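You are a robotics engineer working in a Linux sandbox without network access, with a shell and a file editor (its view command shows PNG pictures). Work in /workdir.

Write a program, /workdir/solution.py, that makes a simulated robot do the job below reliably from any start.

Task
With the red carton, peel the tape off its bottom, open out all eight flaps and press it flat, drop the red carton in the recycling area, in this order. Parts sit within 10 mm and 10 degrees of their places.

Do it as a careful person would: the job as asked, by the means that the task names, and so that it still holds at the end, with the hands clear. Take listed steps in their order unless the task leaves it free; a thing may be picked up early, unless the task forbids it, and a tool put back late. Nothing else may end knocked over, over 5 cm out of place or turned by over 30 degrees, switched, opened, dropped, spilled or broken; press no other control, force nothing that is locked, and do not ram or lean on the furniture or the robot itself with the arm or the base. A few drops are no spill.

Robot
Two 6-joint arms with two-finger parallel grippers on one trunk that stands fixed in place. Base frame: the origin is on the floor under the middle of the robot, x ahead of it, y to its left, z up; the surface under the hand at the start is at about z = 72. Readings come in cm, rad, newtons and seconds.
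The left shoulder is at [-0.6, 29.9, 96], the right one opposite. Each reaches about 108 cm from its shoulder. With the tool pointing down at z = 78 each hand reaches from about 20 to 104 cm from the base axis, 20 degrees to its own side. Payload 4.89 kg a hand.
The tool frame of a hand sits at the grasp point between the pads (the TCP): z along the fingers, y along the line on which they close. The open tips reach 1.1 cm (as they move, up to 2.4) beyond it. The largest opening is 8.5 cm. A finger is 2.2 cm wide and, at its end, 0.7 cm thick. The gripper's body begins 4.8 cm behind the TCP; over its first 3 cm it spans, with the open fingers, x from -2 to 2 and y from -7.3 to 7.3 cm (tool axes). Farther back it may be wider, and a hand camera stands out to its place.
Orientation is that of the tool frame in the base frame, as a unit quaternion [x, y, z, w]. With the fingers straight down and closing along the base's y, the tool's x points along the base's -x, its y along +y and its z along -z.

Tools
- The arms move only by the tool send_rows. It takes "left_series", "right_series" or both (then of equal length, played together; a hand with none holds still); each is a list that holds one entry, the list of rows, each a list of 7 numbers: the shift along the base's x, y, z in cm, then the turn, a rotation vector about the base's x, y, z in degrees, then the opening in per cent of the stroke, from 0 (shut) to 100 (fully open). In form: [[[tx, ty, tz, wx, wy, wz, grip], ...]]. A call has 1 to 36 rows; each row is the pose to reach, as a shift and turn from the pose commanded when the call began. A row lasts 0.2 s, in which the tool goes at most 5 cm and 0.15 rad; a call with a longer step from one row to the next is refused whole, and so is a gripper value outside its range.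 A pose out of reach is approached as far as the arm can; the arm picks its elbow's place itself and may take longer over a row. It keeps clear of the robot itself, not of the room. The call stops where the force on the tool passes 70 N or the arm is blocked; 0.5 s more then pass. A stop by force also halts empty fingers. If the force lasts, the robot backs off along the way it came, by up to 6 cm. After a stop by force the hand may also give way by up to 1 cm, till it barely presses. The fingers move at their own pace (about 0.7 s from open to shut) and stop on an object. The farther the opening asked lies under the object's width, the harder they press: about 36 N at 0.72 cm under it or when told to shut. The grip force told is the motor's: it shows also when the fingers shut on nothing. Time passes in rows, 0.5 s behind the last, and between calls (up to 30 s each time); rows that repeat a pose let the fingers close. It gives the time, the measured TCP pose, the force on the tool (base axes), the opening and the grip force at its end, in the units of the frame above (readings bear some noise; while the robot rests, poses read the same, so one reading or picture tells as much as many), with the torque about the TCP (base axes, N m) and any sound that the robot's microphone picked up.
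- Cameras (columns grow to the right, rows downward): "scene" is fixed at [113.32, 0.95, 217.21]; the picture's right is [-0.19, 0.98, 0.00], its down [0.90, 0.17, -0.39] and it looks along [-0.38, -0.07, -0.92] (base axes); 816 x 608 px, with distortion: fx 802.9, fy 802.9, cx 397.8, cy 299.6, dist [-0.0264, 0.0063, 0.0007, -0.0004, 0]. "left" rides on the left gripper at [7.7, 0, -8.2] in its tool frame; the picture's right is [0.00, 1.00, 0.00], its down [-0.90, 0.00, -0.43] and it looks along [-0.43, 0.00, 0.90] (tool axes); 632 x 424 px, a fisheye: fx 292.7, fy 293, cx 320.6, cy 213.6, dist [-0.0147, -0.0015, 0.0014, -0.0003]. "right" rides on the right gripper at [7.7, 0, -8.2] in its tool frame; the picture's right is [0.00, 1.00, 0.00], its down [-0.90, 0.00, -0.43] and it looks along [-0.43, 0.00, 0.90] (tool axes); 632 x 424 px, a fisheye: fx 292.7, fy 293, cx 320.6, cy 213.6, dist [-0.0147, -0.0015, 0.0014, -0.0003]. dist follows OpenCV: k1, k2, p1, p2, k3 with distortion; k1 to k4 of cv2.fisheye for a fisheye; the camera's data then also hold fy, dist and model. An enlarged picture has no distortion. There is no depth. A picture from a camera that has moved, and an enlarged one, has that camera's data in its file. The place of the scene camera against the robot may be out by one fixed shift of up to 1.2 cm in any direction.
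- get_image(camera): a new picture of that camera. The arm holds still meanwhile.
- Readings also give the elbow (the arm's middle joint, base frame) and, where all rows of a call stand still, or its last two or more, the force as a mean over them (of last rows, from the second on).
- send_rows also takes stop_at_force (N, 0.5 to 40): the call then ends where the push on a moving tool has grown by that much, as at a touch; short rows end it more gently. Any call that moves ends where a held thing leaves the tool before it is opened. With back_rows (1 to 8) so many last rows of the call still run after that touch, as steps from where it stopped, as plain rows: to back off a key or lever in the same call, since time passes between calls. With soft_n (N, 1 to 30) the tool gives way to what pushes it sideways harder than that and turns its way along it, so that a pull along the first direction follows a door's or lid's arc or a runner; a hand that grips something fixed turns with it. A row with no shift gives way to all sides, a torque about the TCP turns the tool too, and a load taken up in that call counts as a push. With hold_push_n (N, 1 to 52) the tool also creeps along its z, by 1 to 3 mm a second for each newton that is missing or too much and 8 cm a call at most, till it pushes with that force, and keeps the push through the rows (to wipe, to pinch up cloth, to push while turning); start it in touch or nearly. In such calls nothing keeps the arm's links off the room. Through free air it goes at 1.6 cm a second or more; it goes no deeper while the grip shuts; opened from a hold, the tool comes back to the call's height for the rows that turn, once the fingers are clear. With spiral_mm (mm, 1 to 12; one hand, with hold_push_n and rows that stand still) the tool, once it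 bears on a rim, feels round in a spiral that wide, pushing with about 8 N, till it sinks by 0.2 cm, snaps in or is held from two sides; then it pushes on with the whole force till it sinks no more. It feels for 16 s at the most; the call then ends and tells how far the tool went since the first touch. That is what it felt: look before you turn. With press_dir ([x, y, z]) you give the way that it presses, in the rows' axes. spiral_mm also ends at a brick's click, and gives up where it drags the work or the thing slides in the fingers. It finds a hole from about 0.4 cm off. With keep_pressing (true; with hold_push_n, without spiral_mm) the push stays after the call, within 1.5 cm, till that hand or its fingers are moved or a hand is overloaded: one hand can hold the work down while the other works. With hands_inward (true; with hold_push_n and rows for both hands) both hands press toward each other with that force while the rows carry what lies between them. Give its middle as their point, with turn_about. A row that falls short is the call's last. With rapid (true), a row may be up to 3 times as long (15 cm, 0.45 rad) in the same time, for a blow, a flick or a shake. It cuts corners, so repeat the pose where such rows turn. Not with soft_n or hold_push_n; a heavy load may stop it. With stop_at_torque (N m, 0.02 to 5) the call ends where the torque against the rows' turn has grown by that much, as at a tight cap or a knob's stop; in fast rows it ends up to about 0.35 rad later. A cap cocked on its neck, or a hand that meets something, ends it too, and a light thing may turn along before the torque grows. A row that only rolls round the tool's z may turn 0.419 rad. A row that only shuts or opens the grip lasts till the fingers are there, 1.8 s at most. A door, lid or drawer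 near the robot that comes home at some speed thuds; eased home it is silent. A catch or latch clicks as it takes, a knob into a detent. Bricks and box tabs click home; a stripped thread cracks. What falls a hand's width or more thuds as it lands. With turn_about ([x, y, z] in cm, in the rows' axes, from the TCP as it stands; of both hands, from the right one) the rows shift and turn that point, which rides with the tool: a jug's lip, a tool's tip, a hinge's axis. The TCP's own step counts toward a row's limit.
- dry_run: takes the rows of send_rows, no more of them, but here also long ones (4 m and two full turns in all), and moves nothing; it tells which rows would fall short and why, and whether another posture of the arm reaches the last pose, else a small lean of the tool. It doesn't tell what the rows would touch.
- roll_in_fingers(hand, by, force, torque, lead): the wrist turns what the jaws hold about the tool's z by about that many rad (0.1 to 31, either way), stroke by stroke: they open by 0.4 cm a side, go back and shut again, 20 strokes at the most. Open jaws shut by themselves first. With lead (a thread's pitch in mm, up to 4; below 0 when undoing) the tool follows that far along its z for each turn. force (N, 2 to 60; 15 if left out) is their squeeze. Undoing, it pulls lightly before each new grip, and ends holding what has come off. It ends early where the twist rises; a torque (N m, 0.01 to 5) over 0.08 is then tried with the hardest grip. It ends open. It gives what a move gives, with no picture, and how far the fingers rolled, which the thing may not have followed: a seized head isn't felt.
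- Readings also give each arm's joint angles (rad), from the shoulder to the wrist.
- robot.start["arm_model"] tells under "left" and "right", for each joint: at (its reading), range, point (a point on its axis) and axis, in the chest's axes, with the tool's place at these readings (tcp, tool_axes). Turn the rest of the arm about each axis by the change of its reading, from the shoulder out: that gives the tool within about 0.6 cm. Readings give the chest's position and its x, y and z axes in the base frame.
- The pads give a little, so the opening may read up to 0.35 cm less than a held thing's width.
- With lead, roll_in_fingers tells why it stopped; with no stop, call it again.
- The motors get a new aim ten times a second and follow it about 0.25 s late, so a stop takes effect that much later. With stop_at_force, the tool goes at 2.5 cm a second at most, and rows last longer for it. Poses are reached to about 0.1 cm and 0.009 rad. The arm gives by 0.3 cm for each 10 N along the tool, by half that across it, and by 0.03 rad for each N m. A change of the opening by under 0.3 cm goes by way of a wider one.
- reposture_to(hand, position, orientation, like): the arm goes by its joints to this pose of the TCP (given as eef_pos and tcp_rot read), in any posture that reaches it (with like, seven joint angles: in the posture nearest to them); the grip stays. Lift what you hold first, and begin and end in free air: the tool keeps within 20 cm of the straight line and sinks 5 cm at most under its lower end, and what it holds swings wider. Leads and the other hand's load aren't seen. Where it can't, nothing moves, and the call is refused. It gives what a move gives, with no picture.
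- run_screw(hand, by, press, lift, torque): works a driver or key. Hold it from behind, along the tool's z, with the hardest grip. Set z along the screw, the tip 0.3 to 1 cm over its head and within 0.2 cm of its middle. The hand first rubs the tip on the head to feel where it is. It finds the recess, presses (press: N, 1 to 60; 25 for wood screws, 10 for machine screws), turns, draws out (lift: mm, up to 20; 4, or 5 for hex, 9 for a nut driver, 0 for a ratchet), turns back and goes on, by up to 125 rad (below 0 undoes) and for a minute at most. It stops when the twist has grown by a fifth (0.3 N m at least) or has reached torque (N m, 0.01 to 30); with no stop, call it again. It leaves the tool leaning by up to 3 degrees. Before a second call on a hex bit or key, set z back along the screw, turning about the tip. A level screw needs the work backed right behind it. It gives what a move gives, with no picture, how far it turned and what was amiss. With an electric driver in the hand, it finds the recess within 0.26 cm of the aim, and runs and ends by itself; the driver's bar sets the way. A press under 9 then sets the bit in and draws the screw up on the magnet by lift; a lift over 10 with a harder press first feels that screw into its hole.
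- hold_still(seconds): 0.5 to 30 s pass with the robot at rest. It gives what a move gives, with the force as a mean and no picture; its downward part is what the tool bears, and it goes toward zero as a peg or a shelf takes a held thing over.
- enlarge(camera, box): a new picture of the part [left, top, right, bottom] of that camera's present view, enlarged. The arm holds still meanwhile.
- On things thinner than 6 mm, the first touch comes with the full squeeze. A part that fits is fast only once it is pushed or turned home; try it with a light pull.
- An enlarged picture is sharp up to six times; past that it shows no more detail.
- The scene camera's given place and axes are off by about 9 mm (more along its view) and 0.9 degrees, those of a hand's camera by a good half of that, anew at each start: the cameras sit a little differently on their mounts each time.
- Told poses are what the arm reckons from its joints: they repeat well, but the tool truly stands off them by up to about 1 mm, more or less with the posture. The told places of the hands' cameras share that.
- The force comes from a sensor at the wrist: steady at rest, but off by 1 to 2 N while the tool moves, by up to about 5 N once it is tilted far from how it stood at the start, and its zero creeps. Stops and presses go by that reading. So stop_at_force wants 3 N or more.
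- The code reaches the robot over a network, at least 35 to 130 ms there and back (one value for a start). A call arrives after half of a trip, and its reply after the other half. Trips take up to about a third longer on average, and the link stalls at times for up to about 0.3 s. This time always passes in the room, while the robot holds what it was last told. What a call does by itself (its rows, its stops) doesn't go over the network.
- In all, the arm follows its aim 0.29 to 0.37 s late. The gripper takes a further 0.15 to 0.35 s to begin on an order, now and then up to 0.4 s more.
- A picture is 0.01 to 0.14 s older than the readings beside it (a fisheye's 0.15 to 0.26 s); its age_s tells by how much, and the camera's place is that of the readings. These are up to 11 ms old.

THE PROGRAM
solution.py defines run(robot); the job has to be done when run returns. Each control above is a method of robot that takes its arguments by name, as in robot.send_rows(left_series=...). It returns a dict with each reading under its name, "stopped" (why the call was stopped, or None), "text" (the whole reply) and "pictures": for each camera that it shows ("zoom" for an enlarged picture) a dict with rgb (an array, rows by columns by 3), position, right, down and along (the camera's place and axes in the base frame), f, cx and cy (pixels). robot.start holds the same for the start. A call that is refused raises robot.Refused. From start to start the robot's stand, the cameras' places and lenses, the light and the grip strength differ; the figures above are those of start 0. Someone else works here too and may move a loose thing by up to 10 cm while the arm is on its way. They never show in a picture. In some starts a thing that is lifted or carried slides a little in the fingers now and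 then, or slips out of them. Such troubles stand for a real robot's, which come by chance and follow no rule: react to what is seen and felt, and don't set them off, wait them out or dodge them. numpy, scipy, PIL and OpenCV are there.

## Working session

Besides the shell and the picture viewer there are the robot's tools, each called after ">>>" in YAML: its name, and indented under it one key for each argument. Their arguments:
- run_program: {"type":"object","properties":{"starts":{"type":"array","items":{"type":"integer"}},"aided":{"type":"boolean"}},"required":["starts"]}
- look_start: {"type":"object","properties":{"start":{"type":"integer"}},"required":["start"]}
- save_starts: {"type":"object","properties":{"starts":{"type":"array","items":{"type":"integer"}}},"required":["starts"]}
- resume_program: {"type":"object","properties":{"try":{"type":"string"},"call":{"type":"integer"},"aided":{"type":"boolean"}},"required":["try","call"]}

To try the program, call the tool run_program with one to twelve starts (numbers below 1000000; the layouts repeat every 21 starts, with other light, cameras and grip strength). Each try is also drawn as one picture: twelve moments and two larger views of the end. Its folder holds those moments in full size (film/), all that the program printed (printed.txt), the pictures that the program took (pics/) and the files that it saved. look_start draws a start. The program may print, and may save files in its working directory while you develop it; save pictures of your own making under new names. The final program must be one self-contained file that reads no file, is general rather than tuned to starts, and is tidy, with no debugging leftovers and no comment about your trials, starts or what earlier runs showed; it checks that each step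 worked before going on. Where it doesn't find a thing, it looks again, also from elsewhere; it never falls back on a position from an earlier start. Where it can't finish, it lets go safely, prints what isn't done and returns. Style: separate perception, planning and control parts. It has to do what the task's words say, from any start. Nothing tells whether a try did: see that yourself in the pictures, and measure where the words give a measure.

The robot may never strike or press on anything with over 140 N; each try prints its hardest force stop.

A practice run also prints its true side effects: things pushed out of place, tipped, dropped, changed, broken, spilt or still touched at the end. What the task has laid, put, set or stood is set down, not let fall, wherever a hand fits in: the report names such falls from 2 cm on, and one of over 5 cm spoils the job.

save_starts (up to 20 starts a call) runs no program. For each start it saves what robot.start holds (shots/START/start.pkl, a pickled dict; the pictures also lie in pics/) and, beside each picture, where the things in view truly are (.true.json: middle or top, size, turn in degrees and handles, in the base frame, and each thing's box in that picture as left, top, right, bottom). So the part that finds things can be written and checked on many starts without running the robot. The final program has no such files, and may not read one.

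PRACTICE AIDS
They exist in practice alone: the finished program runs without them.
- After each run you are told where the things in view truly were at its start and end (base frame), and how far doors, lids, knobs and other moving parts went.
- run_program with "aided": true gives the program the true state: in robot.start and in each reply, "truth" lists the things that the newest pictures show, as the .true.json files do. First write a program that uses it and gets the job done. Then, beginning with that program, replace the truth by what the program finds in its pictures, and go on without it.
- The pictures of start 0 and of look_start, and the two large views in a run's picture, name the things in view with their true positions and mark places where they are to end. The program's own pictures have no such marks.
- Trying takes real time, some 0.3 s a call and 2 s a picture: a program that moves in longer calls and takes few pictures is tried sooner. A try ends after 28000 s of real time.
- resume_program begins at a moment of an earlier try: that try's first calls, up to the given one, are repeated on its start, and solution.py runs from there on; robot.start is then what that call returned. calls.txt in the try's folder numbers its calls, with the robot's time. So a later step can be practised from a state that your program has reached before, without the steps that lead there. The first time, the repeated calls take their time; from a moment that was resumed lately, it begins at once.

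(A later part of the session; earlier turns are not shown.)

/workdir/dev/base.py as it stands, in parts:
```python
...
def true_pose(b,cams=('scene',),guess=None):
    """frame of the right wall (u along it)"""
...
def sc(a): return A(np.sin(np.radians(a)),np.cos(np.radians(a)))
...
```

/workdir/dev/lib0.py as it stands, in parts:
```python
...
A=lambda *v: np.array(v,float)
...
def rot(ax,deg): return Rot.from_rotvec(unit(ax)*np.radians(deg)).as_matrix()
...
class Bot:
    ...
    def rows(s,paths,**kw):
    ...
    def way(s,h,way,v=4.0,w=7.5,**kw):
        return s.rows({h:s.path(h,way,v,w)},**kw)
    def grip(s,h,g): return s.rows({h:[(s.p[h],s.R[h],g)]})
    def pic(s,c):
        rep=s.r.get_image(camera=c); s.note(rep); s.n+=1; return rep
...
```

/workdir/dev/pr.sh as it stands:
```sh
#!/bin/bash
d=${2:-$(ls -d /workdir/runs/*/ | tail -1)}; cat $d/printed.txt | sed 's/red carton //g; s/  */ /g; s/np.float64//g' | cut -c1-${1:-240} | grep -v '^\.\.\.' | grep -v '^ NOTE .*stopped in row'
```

```bash
cd /workdir; dev/pr.sh 200 | grep -v ' c\['
```

```text
 pose [ 72.11 -32.34 81.8 ] u [-0.75 0.66 -0. ] w [0.66 0.75 0. ] mid [ 67.97 -16.98 81.75] psi -131.3
 (26.6,4.5)>(26.6,-0.1)@69
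tab up [7] p(28.80 3.16) pull 3.7 at 296 v-1.1 Mz -0.21 | hold u8.4 w0.5 N46.7 w0.04
 (15.1,-0.1)>(11.3,0.1)@0 (18.9,-0.0)>(15.2,-0.0)@0 (22.8,-0.0)>(19.0,-0.1)@0 (26.6,-0.1)>(22.8,-0.2)@-90 (26.6,4.5)>(26.6,-0.1)@119
s=0.5 [11] p(28.99 2.51) pull 9.7 at 186 v-0.3 Mz 0.03 | hold u9.1 w0.4 N47.3 w0.20
 (15.1,-0.1)>(11.2,-0.0)@0 (19.0,-0.1)>(15.1,0.1)@0 (22.8,-0.2)>(18.9,0.0)@0 (26.6,-0.1)>(22.8,-0.2)@-89 (26.7,4.4)>(26.5,0.0)@131
s=1.0 [15] p(29.47 1.77) pull 10.1 at 193 v-0.7 Mz 0.12 | hold u9.0 w0.2 N48.3 w0.16
 (15.1,-0.1)>(11.2,-0.0)@0 (19.0,-0.1)>(15.0,-0.1)@0 (22.8,-0.2)>(18.9,0.0)@0 (26.6,-0.1)>(22.8,-0.2)@-90 (26.6,4.5)>(26.6,-0.1)@139
s=1.5 [19] p(29.73 1.22) pull 16.5 at 169 v-0.7 Mz 0.14 | hold u9.8 w-0.6 N47.1 w0.16
 (15.1,-0.4)>(11.3,-0.5)@3 (19.0,-0.5)>(15.0,-0.5)@-4 (22.7,-0.4)>(19.1,-0.6)@5 (26.6,-0.6)>(22.8,-0.4)@-89 (26.9,3.9)>(26.6,-0.6)@135
s=2.0 [23] p(30.14 0.47) pull 19.5 at 175 v-0.2 Mz 0.23 | hold u7.7 w-5.9 N46.8 w0.23
 (14.9,-0.6)>(11.1,-0.7)@4 (18.8,-0.8)>(14.9,-0.6)@-4 (22.6,-0.7)>(18.8,-0.8)@6 (26.5,-1.0)>(22.6,-0.5)@-79 (27.7,3.4)>(26.4,-1.1)@134
s=2.5 [27] p(30.77 -0.35) pull 19.1 at 186 v-0.5 Mz 0.22 | hold u5.2 w-8.9 N46.4 w0.31
 (14.8,-0.7)>(10.8,-0.7)@4 (18.7,-0.9)>(14.8,-0.7)@-4 (22.5,-0.8)>(18.7,-0.9)@6 (26.3,-1.1)>(22.3,-0.8)@-65 (28.5,2.8)>(26.2,-1.1)@130
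STOPPED stopped in row 3 (right hand): the held thing left the tool; the commanded pose is now the measured one
s=3.0 [31] p(30.98 -1.40) pull 2.0 at 224 v-0.5 Mz -0.18 | hold u4.1 w-8.6 N45.8 w0.00
 (14.7,-0.4)>(11.0,-0.3)@0 (18.6,-0.5)>(14.8,-0.3)@0 (22.5,-0.5)>(18.5,-0.5)@0 (26.3,-0.6)>(22.5,-0.7)@-61 (28.5,3.3)>(26.4,-0.6)@157
s=3.5 [35] p(31.55 -2.41) pull 2.0 at 210 v-0.8 Mz -0.19 | hold u4.3 w-8.6 N46.2 w0.00
 root(28.4,2.1)[4.8, 1.2, 2.2] (22.5,-0.5)>(18.5,-0.5)@0 (26.3,-0.6)>(22.5,-0.7)@-61 (28.5,3.3)>(26.4,-0.6)@157
s=4.0 [39] p(31.97 -3.20) pull 2.0 at 201 v-0.5 Mz -0.17 | hold u4.4 w-8.3 N46.3 w0.00
 root(28.4,2.1)[4.8, 1.2, 2.2] (22.5,-0.5)>(18.6,-0.3)@0 (26.3,-0.6)>(22.5,-0.7)@-61 (28.5,3.3)>(26.4,-0.6)@157
s=4.5 [43] p(32.36 -3.97) pull 1.9 at 215 v-0.7 Mz -0.17 | hold u4.5 w-8.5 N46.1 w0.00
 root(28.4,2.1)[4.8, 1.2, 2.2] (22.5,-0.5)>(18.6,-0.3)@0 (26.3,-0.6)>(22.5,-0.7)@-61 (28.5,3.3)>(26.4,-0.6)@157
s=5.0 [47] p(32.76 -4.78) pull 1.9 at 218 v-0.3 Mz -0.17 | hold u4.5 w-8.5 N45.7 w0.00
 root(28.4,2.1)[4.8, 1.2, 2.2] (22.5,-0.5)>(18.6,-0.3)@0 (28.5,3.3)>(26.4,-0.6)@157
a=140.0 [51] p(31.11 -5.53) pull 2.1 at 221 v0.0 Mz -0.18 | hold u4.8 w-8.1 N46.0 w0.00
 (14.7,-0.4)>(11.0,-0.3)@0 (18.6,-0.5)>(14.8,-0.3)@0 (22.5,-0.5)>(18.6,-0.3)@0 (26.3,-0.6)>(22.5,-0.7)@-61 (28.5,3.3)>(26.4,-0.6)@157
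a=160.0 [55] p(28.98 -6.72) pull 1.7 at 221 v1.0 Mz -0.13 | hold u4.2 w-8.2 N46.1 w0.00
 (14.7,-0.4)>(11.0,-0.3)@0 (18.6,-0.5)>(14.8,-0.3)@0 (22.5,-0.5)>(18.6,-0.3)@0 (26.3,-0.6)>(22.5,-0.7)@-61 (28.5,3.3)>(26.4,-0.6)@157
a=180.0 [59] p(26.62 -7.15) pull 1.4 at 225 v2.0 Mz -0.09 | hold u4.5 w-8.1 N46.4 w0.00
 (14.7,-0.4)>(11.0,-0.3)@0 (18.6,-0.5)>(14.8,-0.3)@0 (22.5,-0.5)>(18.6,-0.3)@0 (26.3,-0.6)>(22.5,-0.7)@-61 (28.5,3.3)>(26.4,-0.6)@157
a=200.0 [63] p(24.22 -6.68) pull 0.2 at 192 v2.5 Mz -0.02 | hold u4.2 w-8.4 N45.7 w0.00
 (14.8,-0.3)>(10.8,-0.3)@0 (18.6,-0.5)>(14.8,-0.3)@0 (22.5,-0.5)>(18.6,-0.3)@0 (26.3,-0.6)>(22.5,-0.7)@-61 (28.5,3.3)>(26.4,-0.6)@157
a=220.0 [67] p(22.13 -5.48) pull 0.6 at 24 v2.6 Mz -0.02 | hold u4.1 w-8.6 N46.3 w0.00
 (11.0,-0.3)>(7.0,-0.2)@0 (14.8,-0.3)>(10.8,-0.3)@0 (18.6,-0.5)>(14.8,-0.3)@0 (22.5,-0.5)>(18.6,-0.3)@0 (26.3,-0.6)>(22.5,-0.7)@-61
s=1.0 [71] p(20.46 -6.23) pull 0.3 at 43 v2.2 Mz -0.01 | hold u4.6 w-7.9 N46.5 w0.00
 (11.0,-0.3)>(7.0,-0.2)@0 (14.8,-0.3)>(10.8,-0.3)@0 (18.6,-0.5)>(14.8,-0.3)@0 (22.5,-0.5)>(18.6,-0.3)@0 (26.3,-0.6)>(22.5,-0.7)@-61
s=2.0 [75] p(18.80 -6.97) pull 0.3 at 25 v2.6 Mz -0.01 | hold u4.3 w-8.2 N46.1 w0.00
 (11.0,-0.3)>(7.0,-0.2)@0 (14.8,-0.3)>(10.8,-0.3)@0 (18.5,-0.4)>(14.9,-0.4)@0 (22.5,-0.5)>(18.6,-0.3)@0 (26.3,-0.6)>(22.5,-0.7)@-61
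s=3.0 [79] p(17.17 -7.76) pull 0.2 at 17 v2.4 Mz -0.02 | hold u4.0 w-7.7 N46.6 w0.00
 (11.0,-0.3)>(7.0,-0.2)@0 (14.8,-0.3)>(10.8,-0.3)@0 (18.5,-0.4)>(14.9,-0.4)@0 (22.5,-0.5)>(18.6,-0.3)@0 (26.3,-0.6)>(22.5,-0.7)@-61
s=4.0 [83] p(15.46 -8.49) pull 0.4 at 42 v2.5 Mz -0.01 | hold u4.0 w-7.8 N46.8 w0.00
 (11.0,-0.3)>(7.0,-0.2)@0 (14.8,-0.3)>(10.8,-0.3)@0 (18.5,-0.4)>(14.9,-0.4)@0 (22.5,-0.5)>(18.6,-0.3)@0 (26.3,-0.6)>(22.3,-0.5)@-61
s=6.0 [87] p(12.25 -10.02) pull 0.4 at 56 v2.6 Mz 0.01 | hold u3.8 w-7.8 N46.8 w0.00
 (7.1,-0.2)>(3.4,-0.1)@0 (11.0,-0.3)>(7.0,-0.2)@0 (14.8,-0.3)>(10.8,-0.3)@0 (18.5,-0.4)>(14.9,-0.4)@0 (22.5,-0.5)>(18.6,-0.3)@0
s=8.0 [91] p(8.92 -11.57) pull 0.3 at 61 v2.5 Mz 0.00 | hold u3.9 w-7.5 N46.5 w0.00
 (7.1,-0.2)>(3.4,-0.1)@0 (11.0,-0.3)>(7.0,-0.2)@0 (14.8,-0.3)>(10.8,-0.3)@0 (18.5,-0.4)>(14.9,-0.4)@0 (22.5,-0.5)>(18.6,-0.3)@0
```

```bash
cd /workdir/dev; cat > e6.py <<'E'
def segs(b,C,cams=('right',)):
    o={}
    for c in cams:
        r=b.pic(c)
        for t in r['truth'] or []:
            if t['name'].startswith('red carton tape') and 'pivot' in t:
                p=C.R.T@(A(*t['pivot'])-C.O); c_=C.R.T@(A(*t['centre'])-C.O); o[(round(c_[0],1),round(p[2],1))]='(%.1f,%.1f)@%d'%(p[0],p[2],t['now'])
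    return ' '.join([o[k] for k in sorted(o)][-4:])
def run(robot):
    b=Bot(robot); b.g['right']=0; b.g['left']=0
    C=true_pose(b,('scene','left','right'))
    h='right'; J0=C(26.7,0,4.5); p0,R0=b.p[h],b.R[h]; phi=70
    F0=A(0.1,1.0,-2.2)
    def hand(T,aT):
        Q=rot(Z,aT-phi); return C(T[0],0,T[1])+Q@(p0-J0),Q@R0,0
    def pull():
        F=-C.R.T@(b.F(h)-F0); return F[[0,2]]
    b.way(h,[hand((26.7,4.5),a) for a in np.linspace(phi,110,7)[1:]])
    r=4.6; K=A(26.65,-0.1)
    for a in np.arange(0,215,7.0):
        th=max(110,a+30)
        rep=b.rows({h:[hand(K+r*sc(a),th)]*3})
        F=pull(); Fr=F@sc(a); Ft=F@sc(a+90)
        print('a%3d r%.2f Ft%5.1f Fr%5.1f |F|%5.1f at%4.0f w%.2f gf%2.0f'%(a,r,Ft,Fr,np.hypot(*F),np.degrees(np.arctan2(*F))%360,b.last['right_gripper_width'],b.last['right_grip_force']),segs(b,C,('right','scene')))
        want=np.clip(max(Ft,3)/np.tan(np.radians(th-a)),-4,10)
        r+=np.clip((want-Fr)/35,-0.2,0.2)
        if b.last['right_gripper_width']<0.01: break
    print('.'*2500)
E
cat lib0.py base.py base2.py e6.py > ../solution.py
```

```text
(no output)
```

>>> resume_program:
  try: "021_start9"
  call: 25
  aided: true

```text
start 9: the program ran to its end; ended at 101 s after 97 calls; force stops 0; side effects: red box left is still touched; red box tape is still touched; picture: runs/023_start9/film.png
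truly, at the start (base frame, cm): red carton middle [59.0, -21.0, 80.8], turned -87.0 degrees; recycling area top [88.5, 12.0, 72.0], turned -90.0 degrees; red carton top front flap middle [55.2, -21.2, 91.9], turned to -53.3 degrees (shut 90.0, open 0.0); red carton top right flap middle [72.5, -26.3, 92.4], turned to 51.2 degrees (shut 90.0, open 0.0); red carton top left flap middle [71.9, -12.9, 93.7], turned to 27.4 degrees (shut 90.0, open 0.0); red carton side panel middle [72.7, -30.0, 80.8], turned to -0.0 degrees (shut 0.0, open 88.0)
truly, at the end (base frame, cm): red carton middle [78.0, -25.8, 81.8], turned -177.0 degrees; recycling area top [88.5, 12.0, 72.0], turned -90.0 degrees; red carton tape middle [51.1, -20.7, 81.8], turned 178.0 degrees; red carton tape length middle [51.3, -17.3, 81.8], turned to 32.2 degrees (shut 0.0, open 165.0); red carton tape length middle [56.2, -18.9, 81.8], turned to 3.2 degrees (shut 0.0, open 165.0); red carton tape length middle [53.3, -16.4, 81.8], turned to 115.0 degrees (shut 0.0, open 165.0); red carton far side panel middle [68.0, -17.1, 91.4], turned to -0.0 degrees (shut 0.0, open 88.0); red carton tape length middle [59.1, -21.4, 81.8], turned to -2.7 degrees (shut 0.0, open 165.0); red carton tape length middle [62.0, -23.9, 81.8], turned to 2.4 degrees (shut 0.0, open 165.0); red carton bottom left flap middle [62.2, -23.7, 86.7], turned to 88.2 degrees (shut 90.0, open 0.0); red carton bottom right flap middle [62.2, -23.7, 76.9], turned to 88.2 degrees (shut 90.0, open 0.0); red carton tape length middle [64.9, -26.4, 81.8], turned to -2.2 degrees (shut 0.0, open 165.0); red carton top left flap middle [76.6, -7.2, 93.0], turned to -19.3 degrees (shut 90.0, open 0.0); red carton end panel middle [57.9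, -8.4, 81.8], turned to -0.0 degrees (shut 0.0, open 88.0); red carton top back flap middle [64.4, 2.6, 81.8], turned to -30.2 degrees (shut 90.0, open 0.0); red carton side panel middle [68.0, -17.1, 72.1], turned to 0.0 degrees (shut 0.0, open 88.0)
truly, parts that move: red carton top front flap turns from 90 (shut) to 0 (open) degrees: -53.3 at the start, -55.3 to -53.3 on the way, -55.2 at the end; red carton top right flap turns from 90 (shut) to 0 (open) degrees: 51.2 at the start, 50.2 to 51.2 on the way, 50.2 at the end; red carton top left flap turns from 90 (shut) to 0 (open) degrees: 27.4 at the start, -21.8 to 27.4 on the way, -19.3 at the end; red carton side panel turns from 0 (shut) to 88 (open) degrees: -0 at the start, -0 to -0 on the way, 0 at the end; red carton tape length turns from 0 (shut) to 165 (open) degrees: 69.5 at the start, 69.5 to 110.3 on the way, 110.3 at the end; red carton end panel turns from 0 (shut) to 88 (open) degrees: 0 at the start, 0 to 0 on the way, -0 at the end; red carton far side panel turns from 0 (shut) to 88 (open) degrees: -0 at the start, -0 to -0 on the way, -0 at the end; red carton bottom left flap turns from 90 (shut) to 0 (open) degrees: 89.9 at the start, 87.9 to 90 on the way, 88.2 at the end
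................................................................................................................................................................................................................................................................................................................................................................................................................................................................................................................................................................................................................................................................................................................................................................................................................................................................................................................................................................................................................................................................................................................................................................................................................................................................................................................................................................................................................................................................................................................................................................................................................................................................................................................................................................................................................................................................................................................................................................................................................................................................................................................................................................................................................................................................................................................................................................................................................................................................................................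...................................................................................................
```

```bash
cd /workdir; dev/pr.sh 200 | grep -v ' c\['
```

```text
 pose [ 72.11 -32.34 81.8 ] u [-0.75 0.66 -0. ] w [0.66 0.75 0. ] mid [ 67.97 -16.98 81.75] psi -131.3
a 0 r4.60 Ft -5.0 Fr 2.2 |F| 5.5 at 293 w0.04 gf 6 (26.6,-0.1)@-90 (26.6,4.5)@110
a 7 r4.51 Ft 7.5 Fr -0.6 |F| 7.5 at 102 w0.04 gf 6 (26.6,-0.1)@-89 (26.7,4.5)@108
STOPPED stopped in row 3 (right hand): the held thing left the tool; the commanded pose is now the measured one
a 14 r4.48 Ft -0.7 Fr 2.7 |F| 2.8 at 359 w0.04 gf24 (26.6,-0.1)@-89 (26.6,4.5)@108
a 21 r4.39 Ft 12.6 Fr 4.3 |F| 13.3 at 92 w0.04 gf26 (26.6,-0.1)@-88 (26.7,4.5)@107
a 28 r4.27 Ft 12.7 Fr 3.8 |F| 13.3 at 101 w0.04 gf25 (22.8,-0.2)@6 (27.2,4.1)@102 (27.1,4.2)@102
a 35 r4.21 Ft 13.6 Fr 2.6 |F| 13.8 at 114 w0.04 gf25 (22.7,-0.2)@6 (27.6,3.9)@97
a 42 r4.24 Ft 14.2 Fr 2.5 |F| 14.4 at 122 w0.04 gf25 (22.8,-0.3)@6 (28.1,3.7)@91
a 49 r4.34 Ft 14.1 Fr 1.7 |F| 14.2 at 132 w0.04 gf25 (22.8,-0.3)@6 (28.6,3.5)@84
a 56 r4.51 Ft 13.5 Fr 1.9 |F| 13.6 at 138 w0.04 gf24 (22.8,-0.3)@6 (29.1,3.2)@78
a 63 r4.71 Ft 13.2 Fr 1.9 |F| 13.4 at 145 w0.08 gf24 (22.8,-0.3)@6 (26.6,-0.6)@-54 (29.5,2.9)@71
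a 70 r4.91 Ft 11.8 Fr 3.2 |F| 12.2 at 145 w0.08 gf25 (22.8,-0.3)@6 (26.6,-0.6)@-44 (30.1,2.4)@61
a 77 r5.11 Ft 10.8 Fr 3.5 |F| 11.3 at 149 w0.08 gf24 (22.8,-0.3)@6 (26.6,-0.6)@-35 (30.4,1.9)@53
a 84 r5.29 Ft 9.2 Fr 4.9 |F| 10.4 at 146 w0.04 gf25 (22.8,-0.3)@5 (26.6,-0.6)@-27 (30.8,1.3)@49
a 91 r5.44 Ft 7.7 Fr 7.1 |F| 10.5 at 138 w0.04 gf24 (22.8,-0.3)@5 (26.6,-0.5)@-18 (31.0,0.7)@47
a 98 r5.52 Ft 7.4 Fr 6.0 |F| 9.6 at 149 w0.04 gf25 (18.9,-0.5)@-4 (22.8,-0.3)@5 (26.6,-0.5)@-11 (31.1,0.2)@46
a105 r5.63 Ft 6.1 Fr 7.5 |F| 9.7 at 144 w0.04 gf24 (18.9,-0.5)@-4 (22.8,-0.3)@5 (26.6,-0.5)@-3 (31.2,-0.5)@45
a112 r5.71 Ft 6.4 Fr 5.5 |F| 8.4 at 161 w0.04 gf25 (18.9,-0.5)@-4 (22.8,-0.3)@5 (26.6,-0.5)@3 (31.1,-1.0)@46
a119 r5.84 Ft 5.9 Fr 8.3 |F| 10.2 at 154 w0.04 gf24 (18.9,-0.5)@-4 (22.8,-0.3)@5 (26.6,-0.6)@10 (31.0,-1.6)@45
a126 r5.88 Ft 5.8 Fr 6.7 |F| 8.9 at 167 w0.04 gf24 (18.9,-0.5)@-4 (22.8,-0.3)@5 (26.6,-0.6)@18 (30.8,-2.2)@44
a133 r5.98 Ft 5.8 Fr 6.8 |F| 8.9 at 174 w0.04 gf24 (18.9,-0.5)@-4 (22.8,-0.3)@5 (26.6,-0.6)@26 (30.5,-2.7)@43
a140 r6.07 Ft 4.8 Fr 8.7 |F| 10.0 at 169 w0.04 gf24 (22.7,-0.4)@5 (26.6,-0.6)@33 (30.3,-3.3)@42 (30.2,-3.2)@42
a147 r6.06 Ft 4.3 Fr 7.6 |F| 8.7 at 177 w0.04 gf24 (18.9,-0.5)@-4 (22.8,-0.3)@5 (26.6,-0.6)@42 (29.7,-3.7)@41
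a154 r6.06 Ft 3.4 Fr 5.9 |F| 6.8 at 184 w0.04 gf25 (18.9,-0.5)@-3 (22.8,-0.3)@4 (26.6,-0.5)@51 (29.3,-4.1)@39
a161 r6.06 Ft 2.3 Fr 4.3 |F| 4.9 at 189 w0.04 gf25 (19.0,-0.4)@-3 (22.8,-0.3)@4 (26.6,-0.5)@59 (28.7,-4.5)@38
a168 r6.08 Ft 0.6 Fr 4.8 |F| 4.9 at 175 w0.04 gf24 (19.0,-0.4)@-3 (22.8,-0.3)@3 (26.6,-0.5)@68 (28.1,-4.7)@37
a175 r6.09 Ft -0.7 Fr 4.9 |F| 4.9 at 167 w0.04 gf25 (18.9,-0.5)@-2 (22.7,-0.4)@3 (26.6,-0.5)@77 (27.5,-5.0)@35
a182 r6.10 Ft -1.2 Fr 4.3 |F| 4.4 at 167 w0.04 gf24 (18.9,-0.5)@-2 (22.7,-0.4)@2 (26.6,-0.5)@85 (26.8,-5.0)@34
a189 r6.13 Ft -1.0 Fr 4.5 |F| 4.6 at 177 w0.04 gf24 (18.9,-0.5)@-2 (22.7,-0.4)@3 (26.6,-0.5)@92 (26.2,-5.0)@33
a196 r6.15 Ft -1.0 Fr 4.7 |F| 4.8 at 184 w0.04 gf25 (18.9,-0.5)@-2 (22.7,-0.4)@3 (26.6,-0.5)@100 (25.6,-4.9)@32
a203 r6.16 Ft -0.6 Fr 5.1 |F| 5.2 at 196 w0.04 gf24 (18.9,-0.5)@-2 (22.7,-0.4)@3 (26.6,-0.5)@108 (25.0,-4.8)@31
a210 r6.16 Ft -0.6 Fr 4.7 |F| 4.7 at 203 w0.04 gf25 (18.9,-0.5)@-2 (22.7,-0.4)@3 (26.6,-0.5)@115 (24.5,-4.5)@32
```

```bash
cd /workdir/dev; cat > e7.py <<'E'
def run(robot):
    b=Bot(robot); b.g['right']=0; b.g['left']=0; h='right'
    def st(tag): print('%-22s w%.2f gf%.1f'%(tag,b.last['right_gripper_width'],b.last['right_grip_force']),b.F(h))
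    st('start')
    b.last=robot.hold_still(seconds=2); st('wait')
    b.grip(h,0); st('shut again')
    b.rows({h:[(b.p[h],b.R[h],0)]*5}); st('5 rows')
    for g in (3,5,10,15,20):
        b.grip(h,g); st('open %d'%g); b.grip(h,0); st('  shut'); b.last=robot.hold_still(seconds=1); st('  wait')
    for k in range(3):
        b.grip(h,15); b.rows({h:[(b.p[h],b.R[h],g) for g in (10,5,0,0,0,0)]}); st('ramp'); b.last=robot.hold_still(seconds=1); st('  wait')
    print('.'*2500)
E
cat lib0.py base.py base2.py e7.py > ../solution.py
```

```text
(no output)
```

>>> resume_program:
  try: "021_start9"
  call: 25

```text
start 9: the program ran to its end; ended at 110 s after 27 calls; force stops 0; side effects: red box left is still touched; red box tape is still touched; picture: runs/024_start9/film.png
truly, at the start (base frame, cm): red carton middle [59.0, -21.0, 80.8], turned -87.0 degrees; recycling area top [88.5, 12.0, 72.0], turned -90.0 degrees; red carton top front flap middle [55.2, -21.2, 91.9], turned to -53.3 degrees (shut 90.0, open 0.0); red carton top right flap middle [72.5, -26.3, 92.4], turned to 51.2 degrees (shut 90.0, open 0.0); red carton top left flap middle [71.9, -12.9, 93.7], turned to 27.4 degrees (shut 90.0, open 0.0); red carton side panel middle [72.7, -30.0, 80.8], turned to -0.0 degrees (shut 0.0, open 88.0)
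truly, at the end (base frame, cm): red carton middle [78.0, -25.8, 81.8], turned 165.0 degrees; recycling area top [88.5, 12.0, 72.0], turned -90.0 degrees; red carton tape length middle [53.6, -13.1, 81.8], turned to 70.1 degrees (shut 0.0, open 165.0); red carton end panel middle [58.0, -8.4, 81.8], turned to 0.0 degrees (shut 0.0, open 88.0); red carton far side panel middle [68.0, -17.1, 91.4], turned to -0.0 degrees (shut 0.0, open 88.0); red carton top left flap middle [76.7, -7.2, 93.0], turned to -18.8 degrees (shut 90.0, open 0.0); red carton bottom left flap middle [62.4, -23.5, 86.7], turned to 90.0 degrees (shut 90.0, open 0.0); red carton top back flap middle [64.4, 2.6, 81.8], turned to -30.1 degrees (shut 90.0, open 0.0); red carton bottom right flap middle [62.3, -23.5, 76.9], turned to 90.0 degrees (shut 90.0, open 0.0); red carton side panel middle [68.0, -17.1, 72.1], turned to -0.0 degrees (shut 0.0, open 88.0); red carton top front flap middle [88.2, -20.1, 81.8], turned to -55.0 degrees (shut 90.0, open 0.0); green-marked carton top front flap middle [88.3, -43.9, 95.6], turned to -1.0 degrees (shut 90.0, open 0.0); green-marked carton middle [88.3, -43.9, 82.2], turned -93.0 degrees
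truly, parts that move: red carton top front flap turns from 90 (shut) to 0 (open) degrees: -53.3 at the start, -55.3 to -53.3 on the way, -55 at the end; red carton top right flap turns from 90 (shut) to 0 (open) degrees: 51.2 at the start, 51.2 to 51.2 on the way, 51.2 at the end; red carton top left flap turns from 90 (shut) to 0 (open) degrees: 27.4 at the start, -21.8 to 27.4 on the way, -18.8 at the end; red carton side panel turns from 0 (shut) to 88 (open) degrees: -0 at the start, -0 to -0 on the way, -0 at the end; red carton tape length turns from 0 (shut) to 165 (open) degrees: 69.5 at the start, 69.2 to 70.1 on the way, 70.1 at the end; red carton end panel turns from 0 (shut) to 88 (open) degrees: 0 at the start, 0 to 0 on the way, 0 at the end; red carton far side panel turns from 0 (shut) to 88 (open) degrees: -0 at the start, -0 to -0 on the way, -0 at the end; red carton bottom left flap turns from 90 (shut) to 0 (open) degrees: 89.9 at the start, 89.9 to 90 on the way, 90 at the end
.......................................................................................................................................................................................................................................................................................................................................................................................................................................................................................................................................................................................................................................................................................................................................................................................................................................................................................................................................................................................................................................................................................................................................................................................................................................................................................................................................................................................................................................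............................................................................................................................................................................................................................................................................................................................................................................................................................................................................................................................................................................................................................................................................................................................................................................................................................................................................................................................................................................................................................................................................................................................................................
```

```bash
cd /workdir; dev/pr.sh 200 | grep -v ' c\['
```

```text
start w0.04 gf5.3 [-2. 0.9 -2. ]
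wait w0.04 gf5.4 [-2.1 0.6 -2. ]
shut again w0.04 gf5.4 [-2.1 0.9 -1.8]
5 rows w0.04 gf5.1 [-2. 0.7 -1.9]
open 3 w0.04 gf5.6 [-1.8 0.7 -1.7]
 shut w0.04 gf6.5 [-1.6 0.8 -1.8]
 wait w0.04 gf5.8 [-1.4 0.5 -2. ]
open 5 w0.04 gf5.5 [-1.5 0.6 -1.9]
 shut w0.04 gf5.5 [-1.3 0.5 -2. ]
 wait w0.04 gf6.3 [-1.2 0.7 -2.1]
open 10 w0.82 gf0.0 [-0.8 1.8 -2.2]
 shut w0.04 gf24.3 [-2.4 -0.3 -2.1]
 wait w0.04 gf24.2 [-2.1 -0.6 -2.2]
open 15 w1.29 gf0.2 [-0.3 2.9 -1.9]
 shut w0.04 gf24.9 [-0.8 0.8 -2.2]
 wait w0.04 gf24.2 [-0.9 0.7 -2.3]
open 20 w1.68 gf0.0 [-2.3 2.2 -3.2]
 shut w0.04 gf24.6 [-0.9 0.6 -1. ]
 wait w0.04 gf24.5 [-0.8 0.6 -0.9]
ramp w0.04 gf24.7 [-1.3 -0.7 -0.9]
 wait w0.04 gf24.6 [-1.2 -0.8 -0.9]
ramp w0.04 gf24.4 [-1. -1. -1.4]
 wait w0.04 gf24.4 [-1. -1.2 -1.2]
ramp w0.04 gf24.7 [-1.2 2.3 -1.5]
 wait w0.04 gf24.3 [-1.2 2.4 -1.7]
```

```bash
cd /workdir; ls; ls dev runs; cat dev/lib0.py
```

```text
dev
dump.py
pics
runs
shots
solution.py
start0
v
dev:
L.py
base.py
base2.py
cam.py
e1.py
e2.py
e3.py
e4.py
e5.py
e6.py
e7.py
fake.py
kin.py
last.sh
lib0.py
mont.py
pr.sh
srch.py
srch2.py
srch3.py
srch4.py
srch5.py
srch6.py
t.py
x.py

runs:
002_start1
004_start0
005_start1
006_start1
007_start1
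008_start0
009_start0
010_start0
011_start0
012_start0
013_start0
014_start0
015_start0
016_start0
017_start0
018_start0
019_start0
020_start0
020_start1
021_start2
021_start3
021_start4
021_start5
021_start6
021_start7
021_start8
021_start9
022_start9
023_start9
024_start9
import numpy as np, pickle
from scipy.spatial.transform import Rotation as Rot, Slerp
np.set_printoptions(precision=2, suppress=True, linewidth=200)
A=lambda *v: np.array(v,float)
def unit(v):
    v=np.asarray(v,float); return v/np.linalg.norm(v)
def frame(z,x=None,y=None):
    z=unit(z)
    if x is not None:
        x=unit(np.asarray(x,float)-np.dot(x,z)*z); y=np.cross(z,x)
    else:
        y=unit(np.asarray(y,float)-np.dot(y,z)*z); x=np.cross(y,z)
    return np.column_stack([x,y,z])
def rot(ax,deg): return Rot.from_rotvec(unit(ax)*np.radians(deg)).as_matrix()
DOWN=frame([0,0,-1],x=[-1,0,0])
class Bot:
    def __init__(s,robot):
        s.r=robot; s.last=robot.start; s.p={}; s.R={}; s.g={}; s.truth={}
        s.n=0
        for h in ('left','right'):
            s.sync(h); s.g[h]=min(100,max(0,s.last[h+'_gripper_width']/8.5*100))
            if s.last[h+'_grip_force']>5: s.g[h]=0
        s.note(s.last)
    def sync(s,h):
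        s.p[h]=np.array(s.last[h+'_eef_pos'],float); s.R[h]=Rot.from_quat(s.last[h+'_tcp_rot']).as_matrix()
    def note(s,rep):
        t=rep.get('truth')
        if t:
            if isinstance(t,dict): t=t.get('things',t)
            for x in t: s.truth[x['name']]=x
    def pos(s,h): return np.array(s.last[h+'_eef_pos'],float)
    def F(s,h): return np.array(s.last[h+'_contact_force'],float)
    def rows(s,paths,**kw):
        n=max(len(v) for v in paths.values())
        i=0
        while i<n:
            args={}
            for h,v in paths.items():
                v=v+[v[-1]]*(n-len(v))
                rows=[]
                for p,R,g in v[i:i+36]:
                    rows.append([*map(float,p-s.p[h]),*map(float,np.degrees(Rot.from_matrix(R@s.R[h].T).as_rotvec())),float(g)])
                args[h+'_series']=[rows]
            rep=s.r.send_rows(**args,**kw); s.last=rep; s.note(rep); s.n+=1
            for h,v in paths.items():
                v=v+[v[-1]]*(n-len(v))
                s.p[h],s.R[h],s.g[h]=v[min(i+36,n)-1]
            extra=[l for l in rep['text'].split('\n') if l and not l.startswith(('time:','left_','right_','chest','left joints allow','right joints allow','stops so far'))]
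            if extra: print('   NOTE',extra)
            if rep['stopped'] or 'short by' in rep['text'] or 'out of reach' in rep['text']:
                print('STOPPED',rep['stopped'])
                for h in paths: s.sync(h)
                return rep
            i+=36
        return rep
    def path(s,h,way,v=4.0,w=7.5):
        p0,R0,g0=s.p[h],s.R[h],s.g[h]; out=[]
        for p,R,g in way:
            p=p0 if p is None else np.array(p,float); R=R0 if R is None else R; g=g0 if g is None else g
            rv=Rot.from_matrix(R@R0.T).as_rotvec()
            n=int(max(1,np.ceil(np.linalg.norm(p-p0)/v-1e-6),np.ceil(np.degrees(np.linalg.norm(rv))/w-1e-6)))
            for k in range(1,n+1):
                out.append((p0+(p-p0)*k/n,Rot.from_rotvec(rv*k/n).as_matrix()@R0,g))
            p0,R0,g0=p,R,g
        return out
    def go(s,h,p=None,R=None,g=None,v=4.0,w=7.5,**kw):
        return s.rows({h:s.path(h,[(p,R,g)],v,w)},**kw)
    def way(s,h,way,v=4.0,w=7.5,**kw):
        return s.rows({h:s.path(h,way,v,w)},**kw)
    def grip(s,h,g): return s.rows({h:[(s.p[h],s.R[h],g)]})
    def pic(s,c):
        rep=s.r.get_image(camera=c); s.note(rep); s.n+=1; return rep
    def zoom(s,c,box):
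        rep=s.r.enlarge(camera=c,box=box); s.note(rep); s.n+=1; return rep
    def show(s,tag=''):
        l=s.last
        print('[%d] %s t=%.1f'%(s.n,tag,l['time']),*['%s p%s F%s M%s w%.2f gf%.0f'%(h[0].upper(),A(*l[h+'_eef_pos']),A(*l[h+'_contact_force']),A(*l[h+'_moment']),l[h+'_gripper_width'],l[h+'_grip_force']) for h in ('left','right')])
def tr(rep,full=False):
    t=rep.get('truth') or []
    if isinstance(t,dict): t=t.get('things',t)
    o=[]
    for x in t:
        if x['name'].startswith('red'):
            if full: print('   ',{k:v for k,v in x.items() if k!='box'})
            elif 'now' in x: o.append('%s=%.0f'%(x['name'][11:].replace(' flap','').replace(' ','_'),x['now']))
            else: o.append('%s c%s yaw%s tilt%s'%(x['name'],x.get('centre'),x.get('yaw'),x.get('tilt')))
    if o: print('    ',' '.join(sorted(o)))
```

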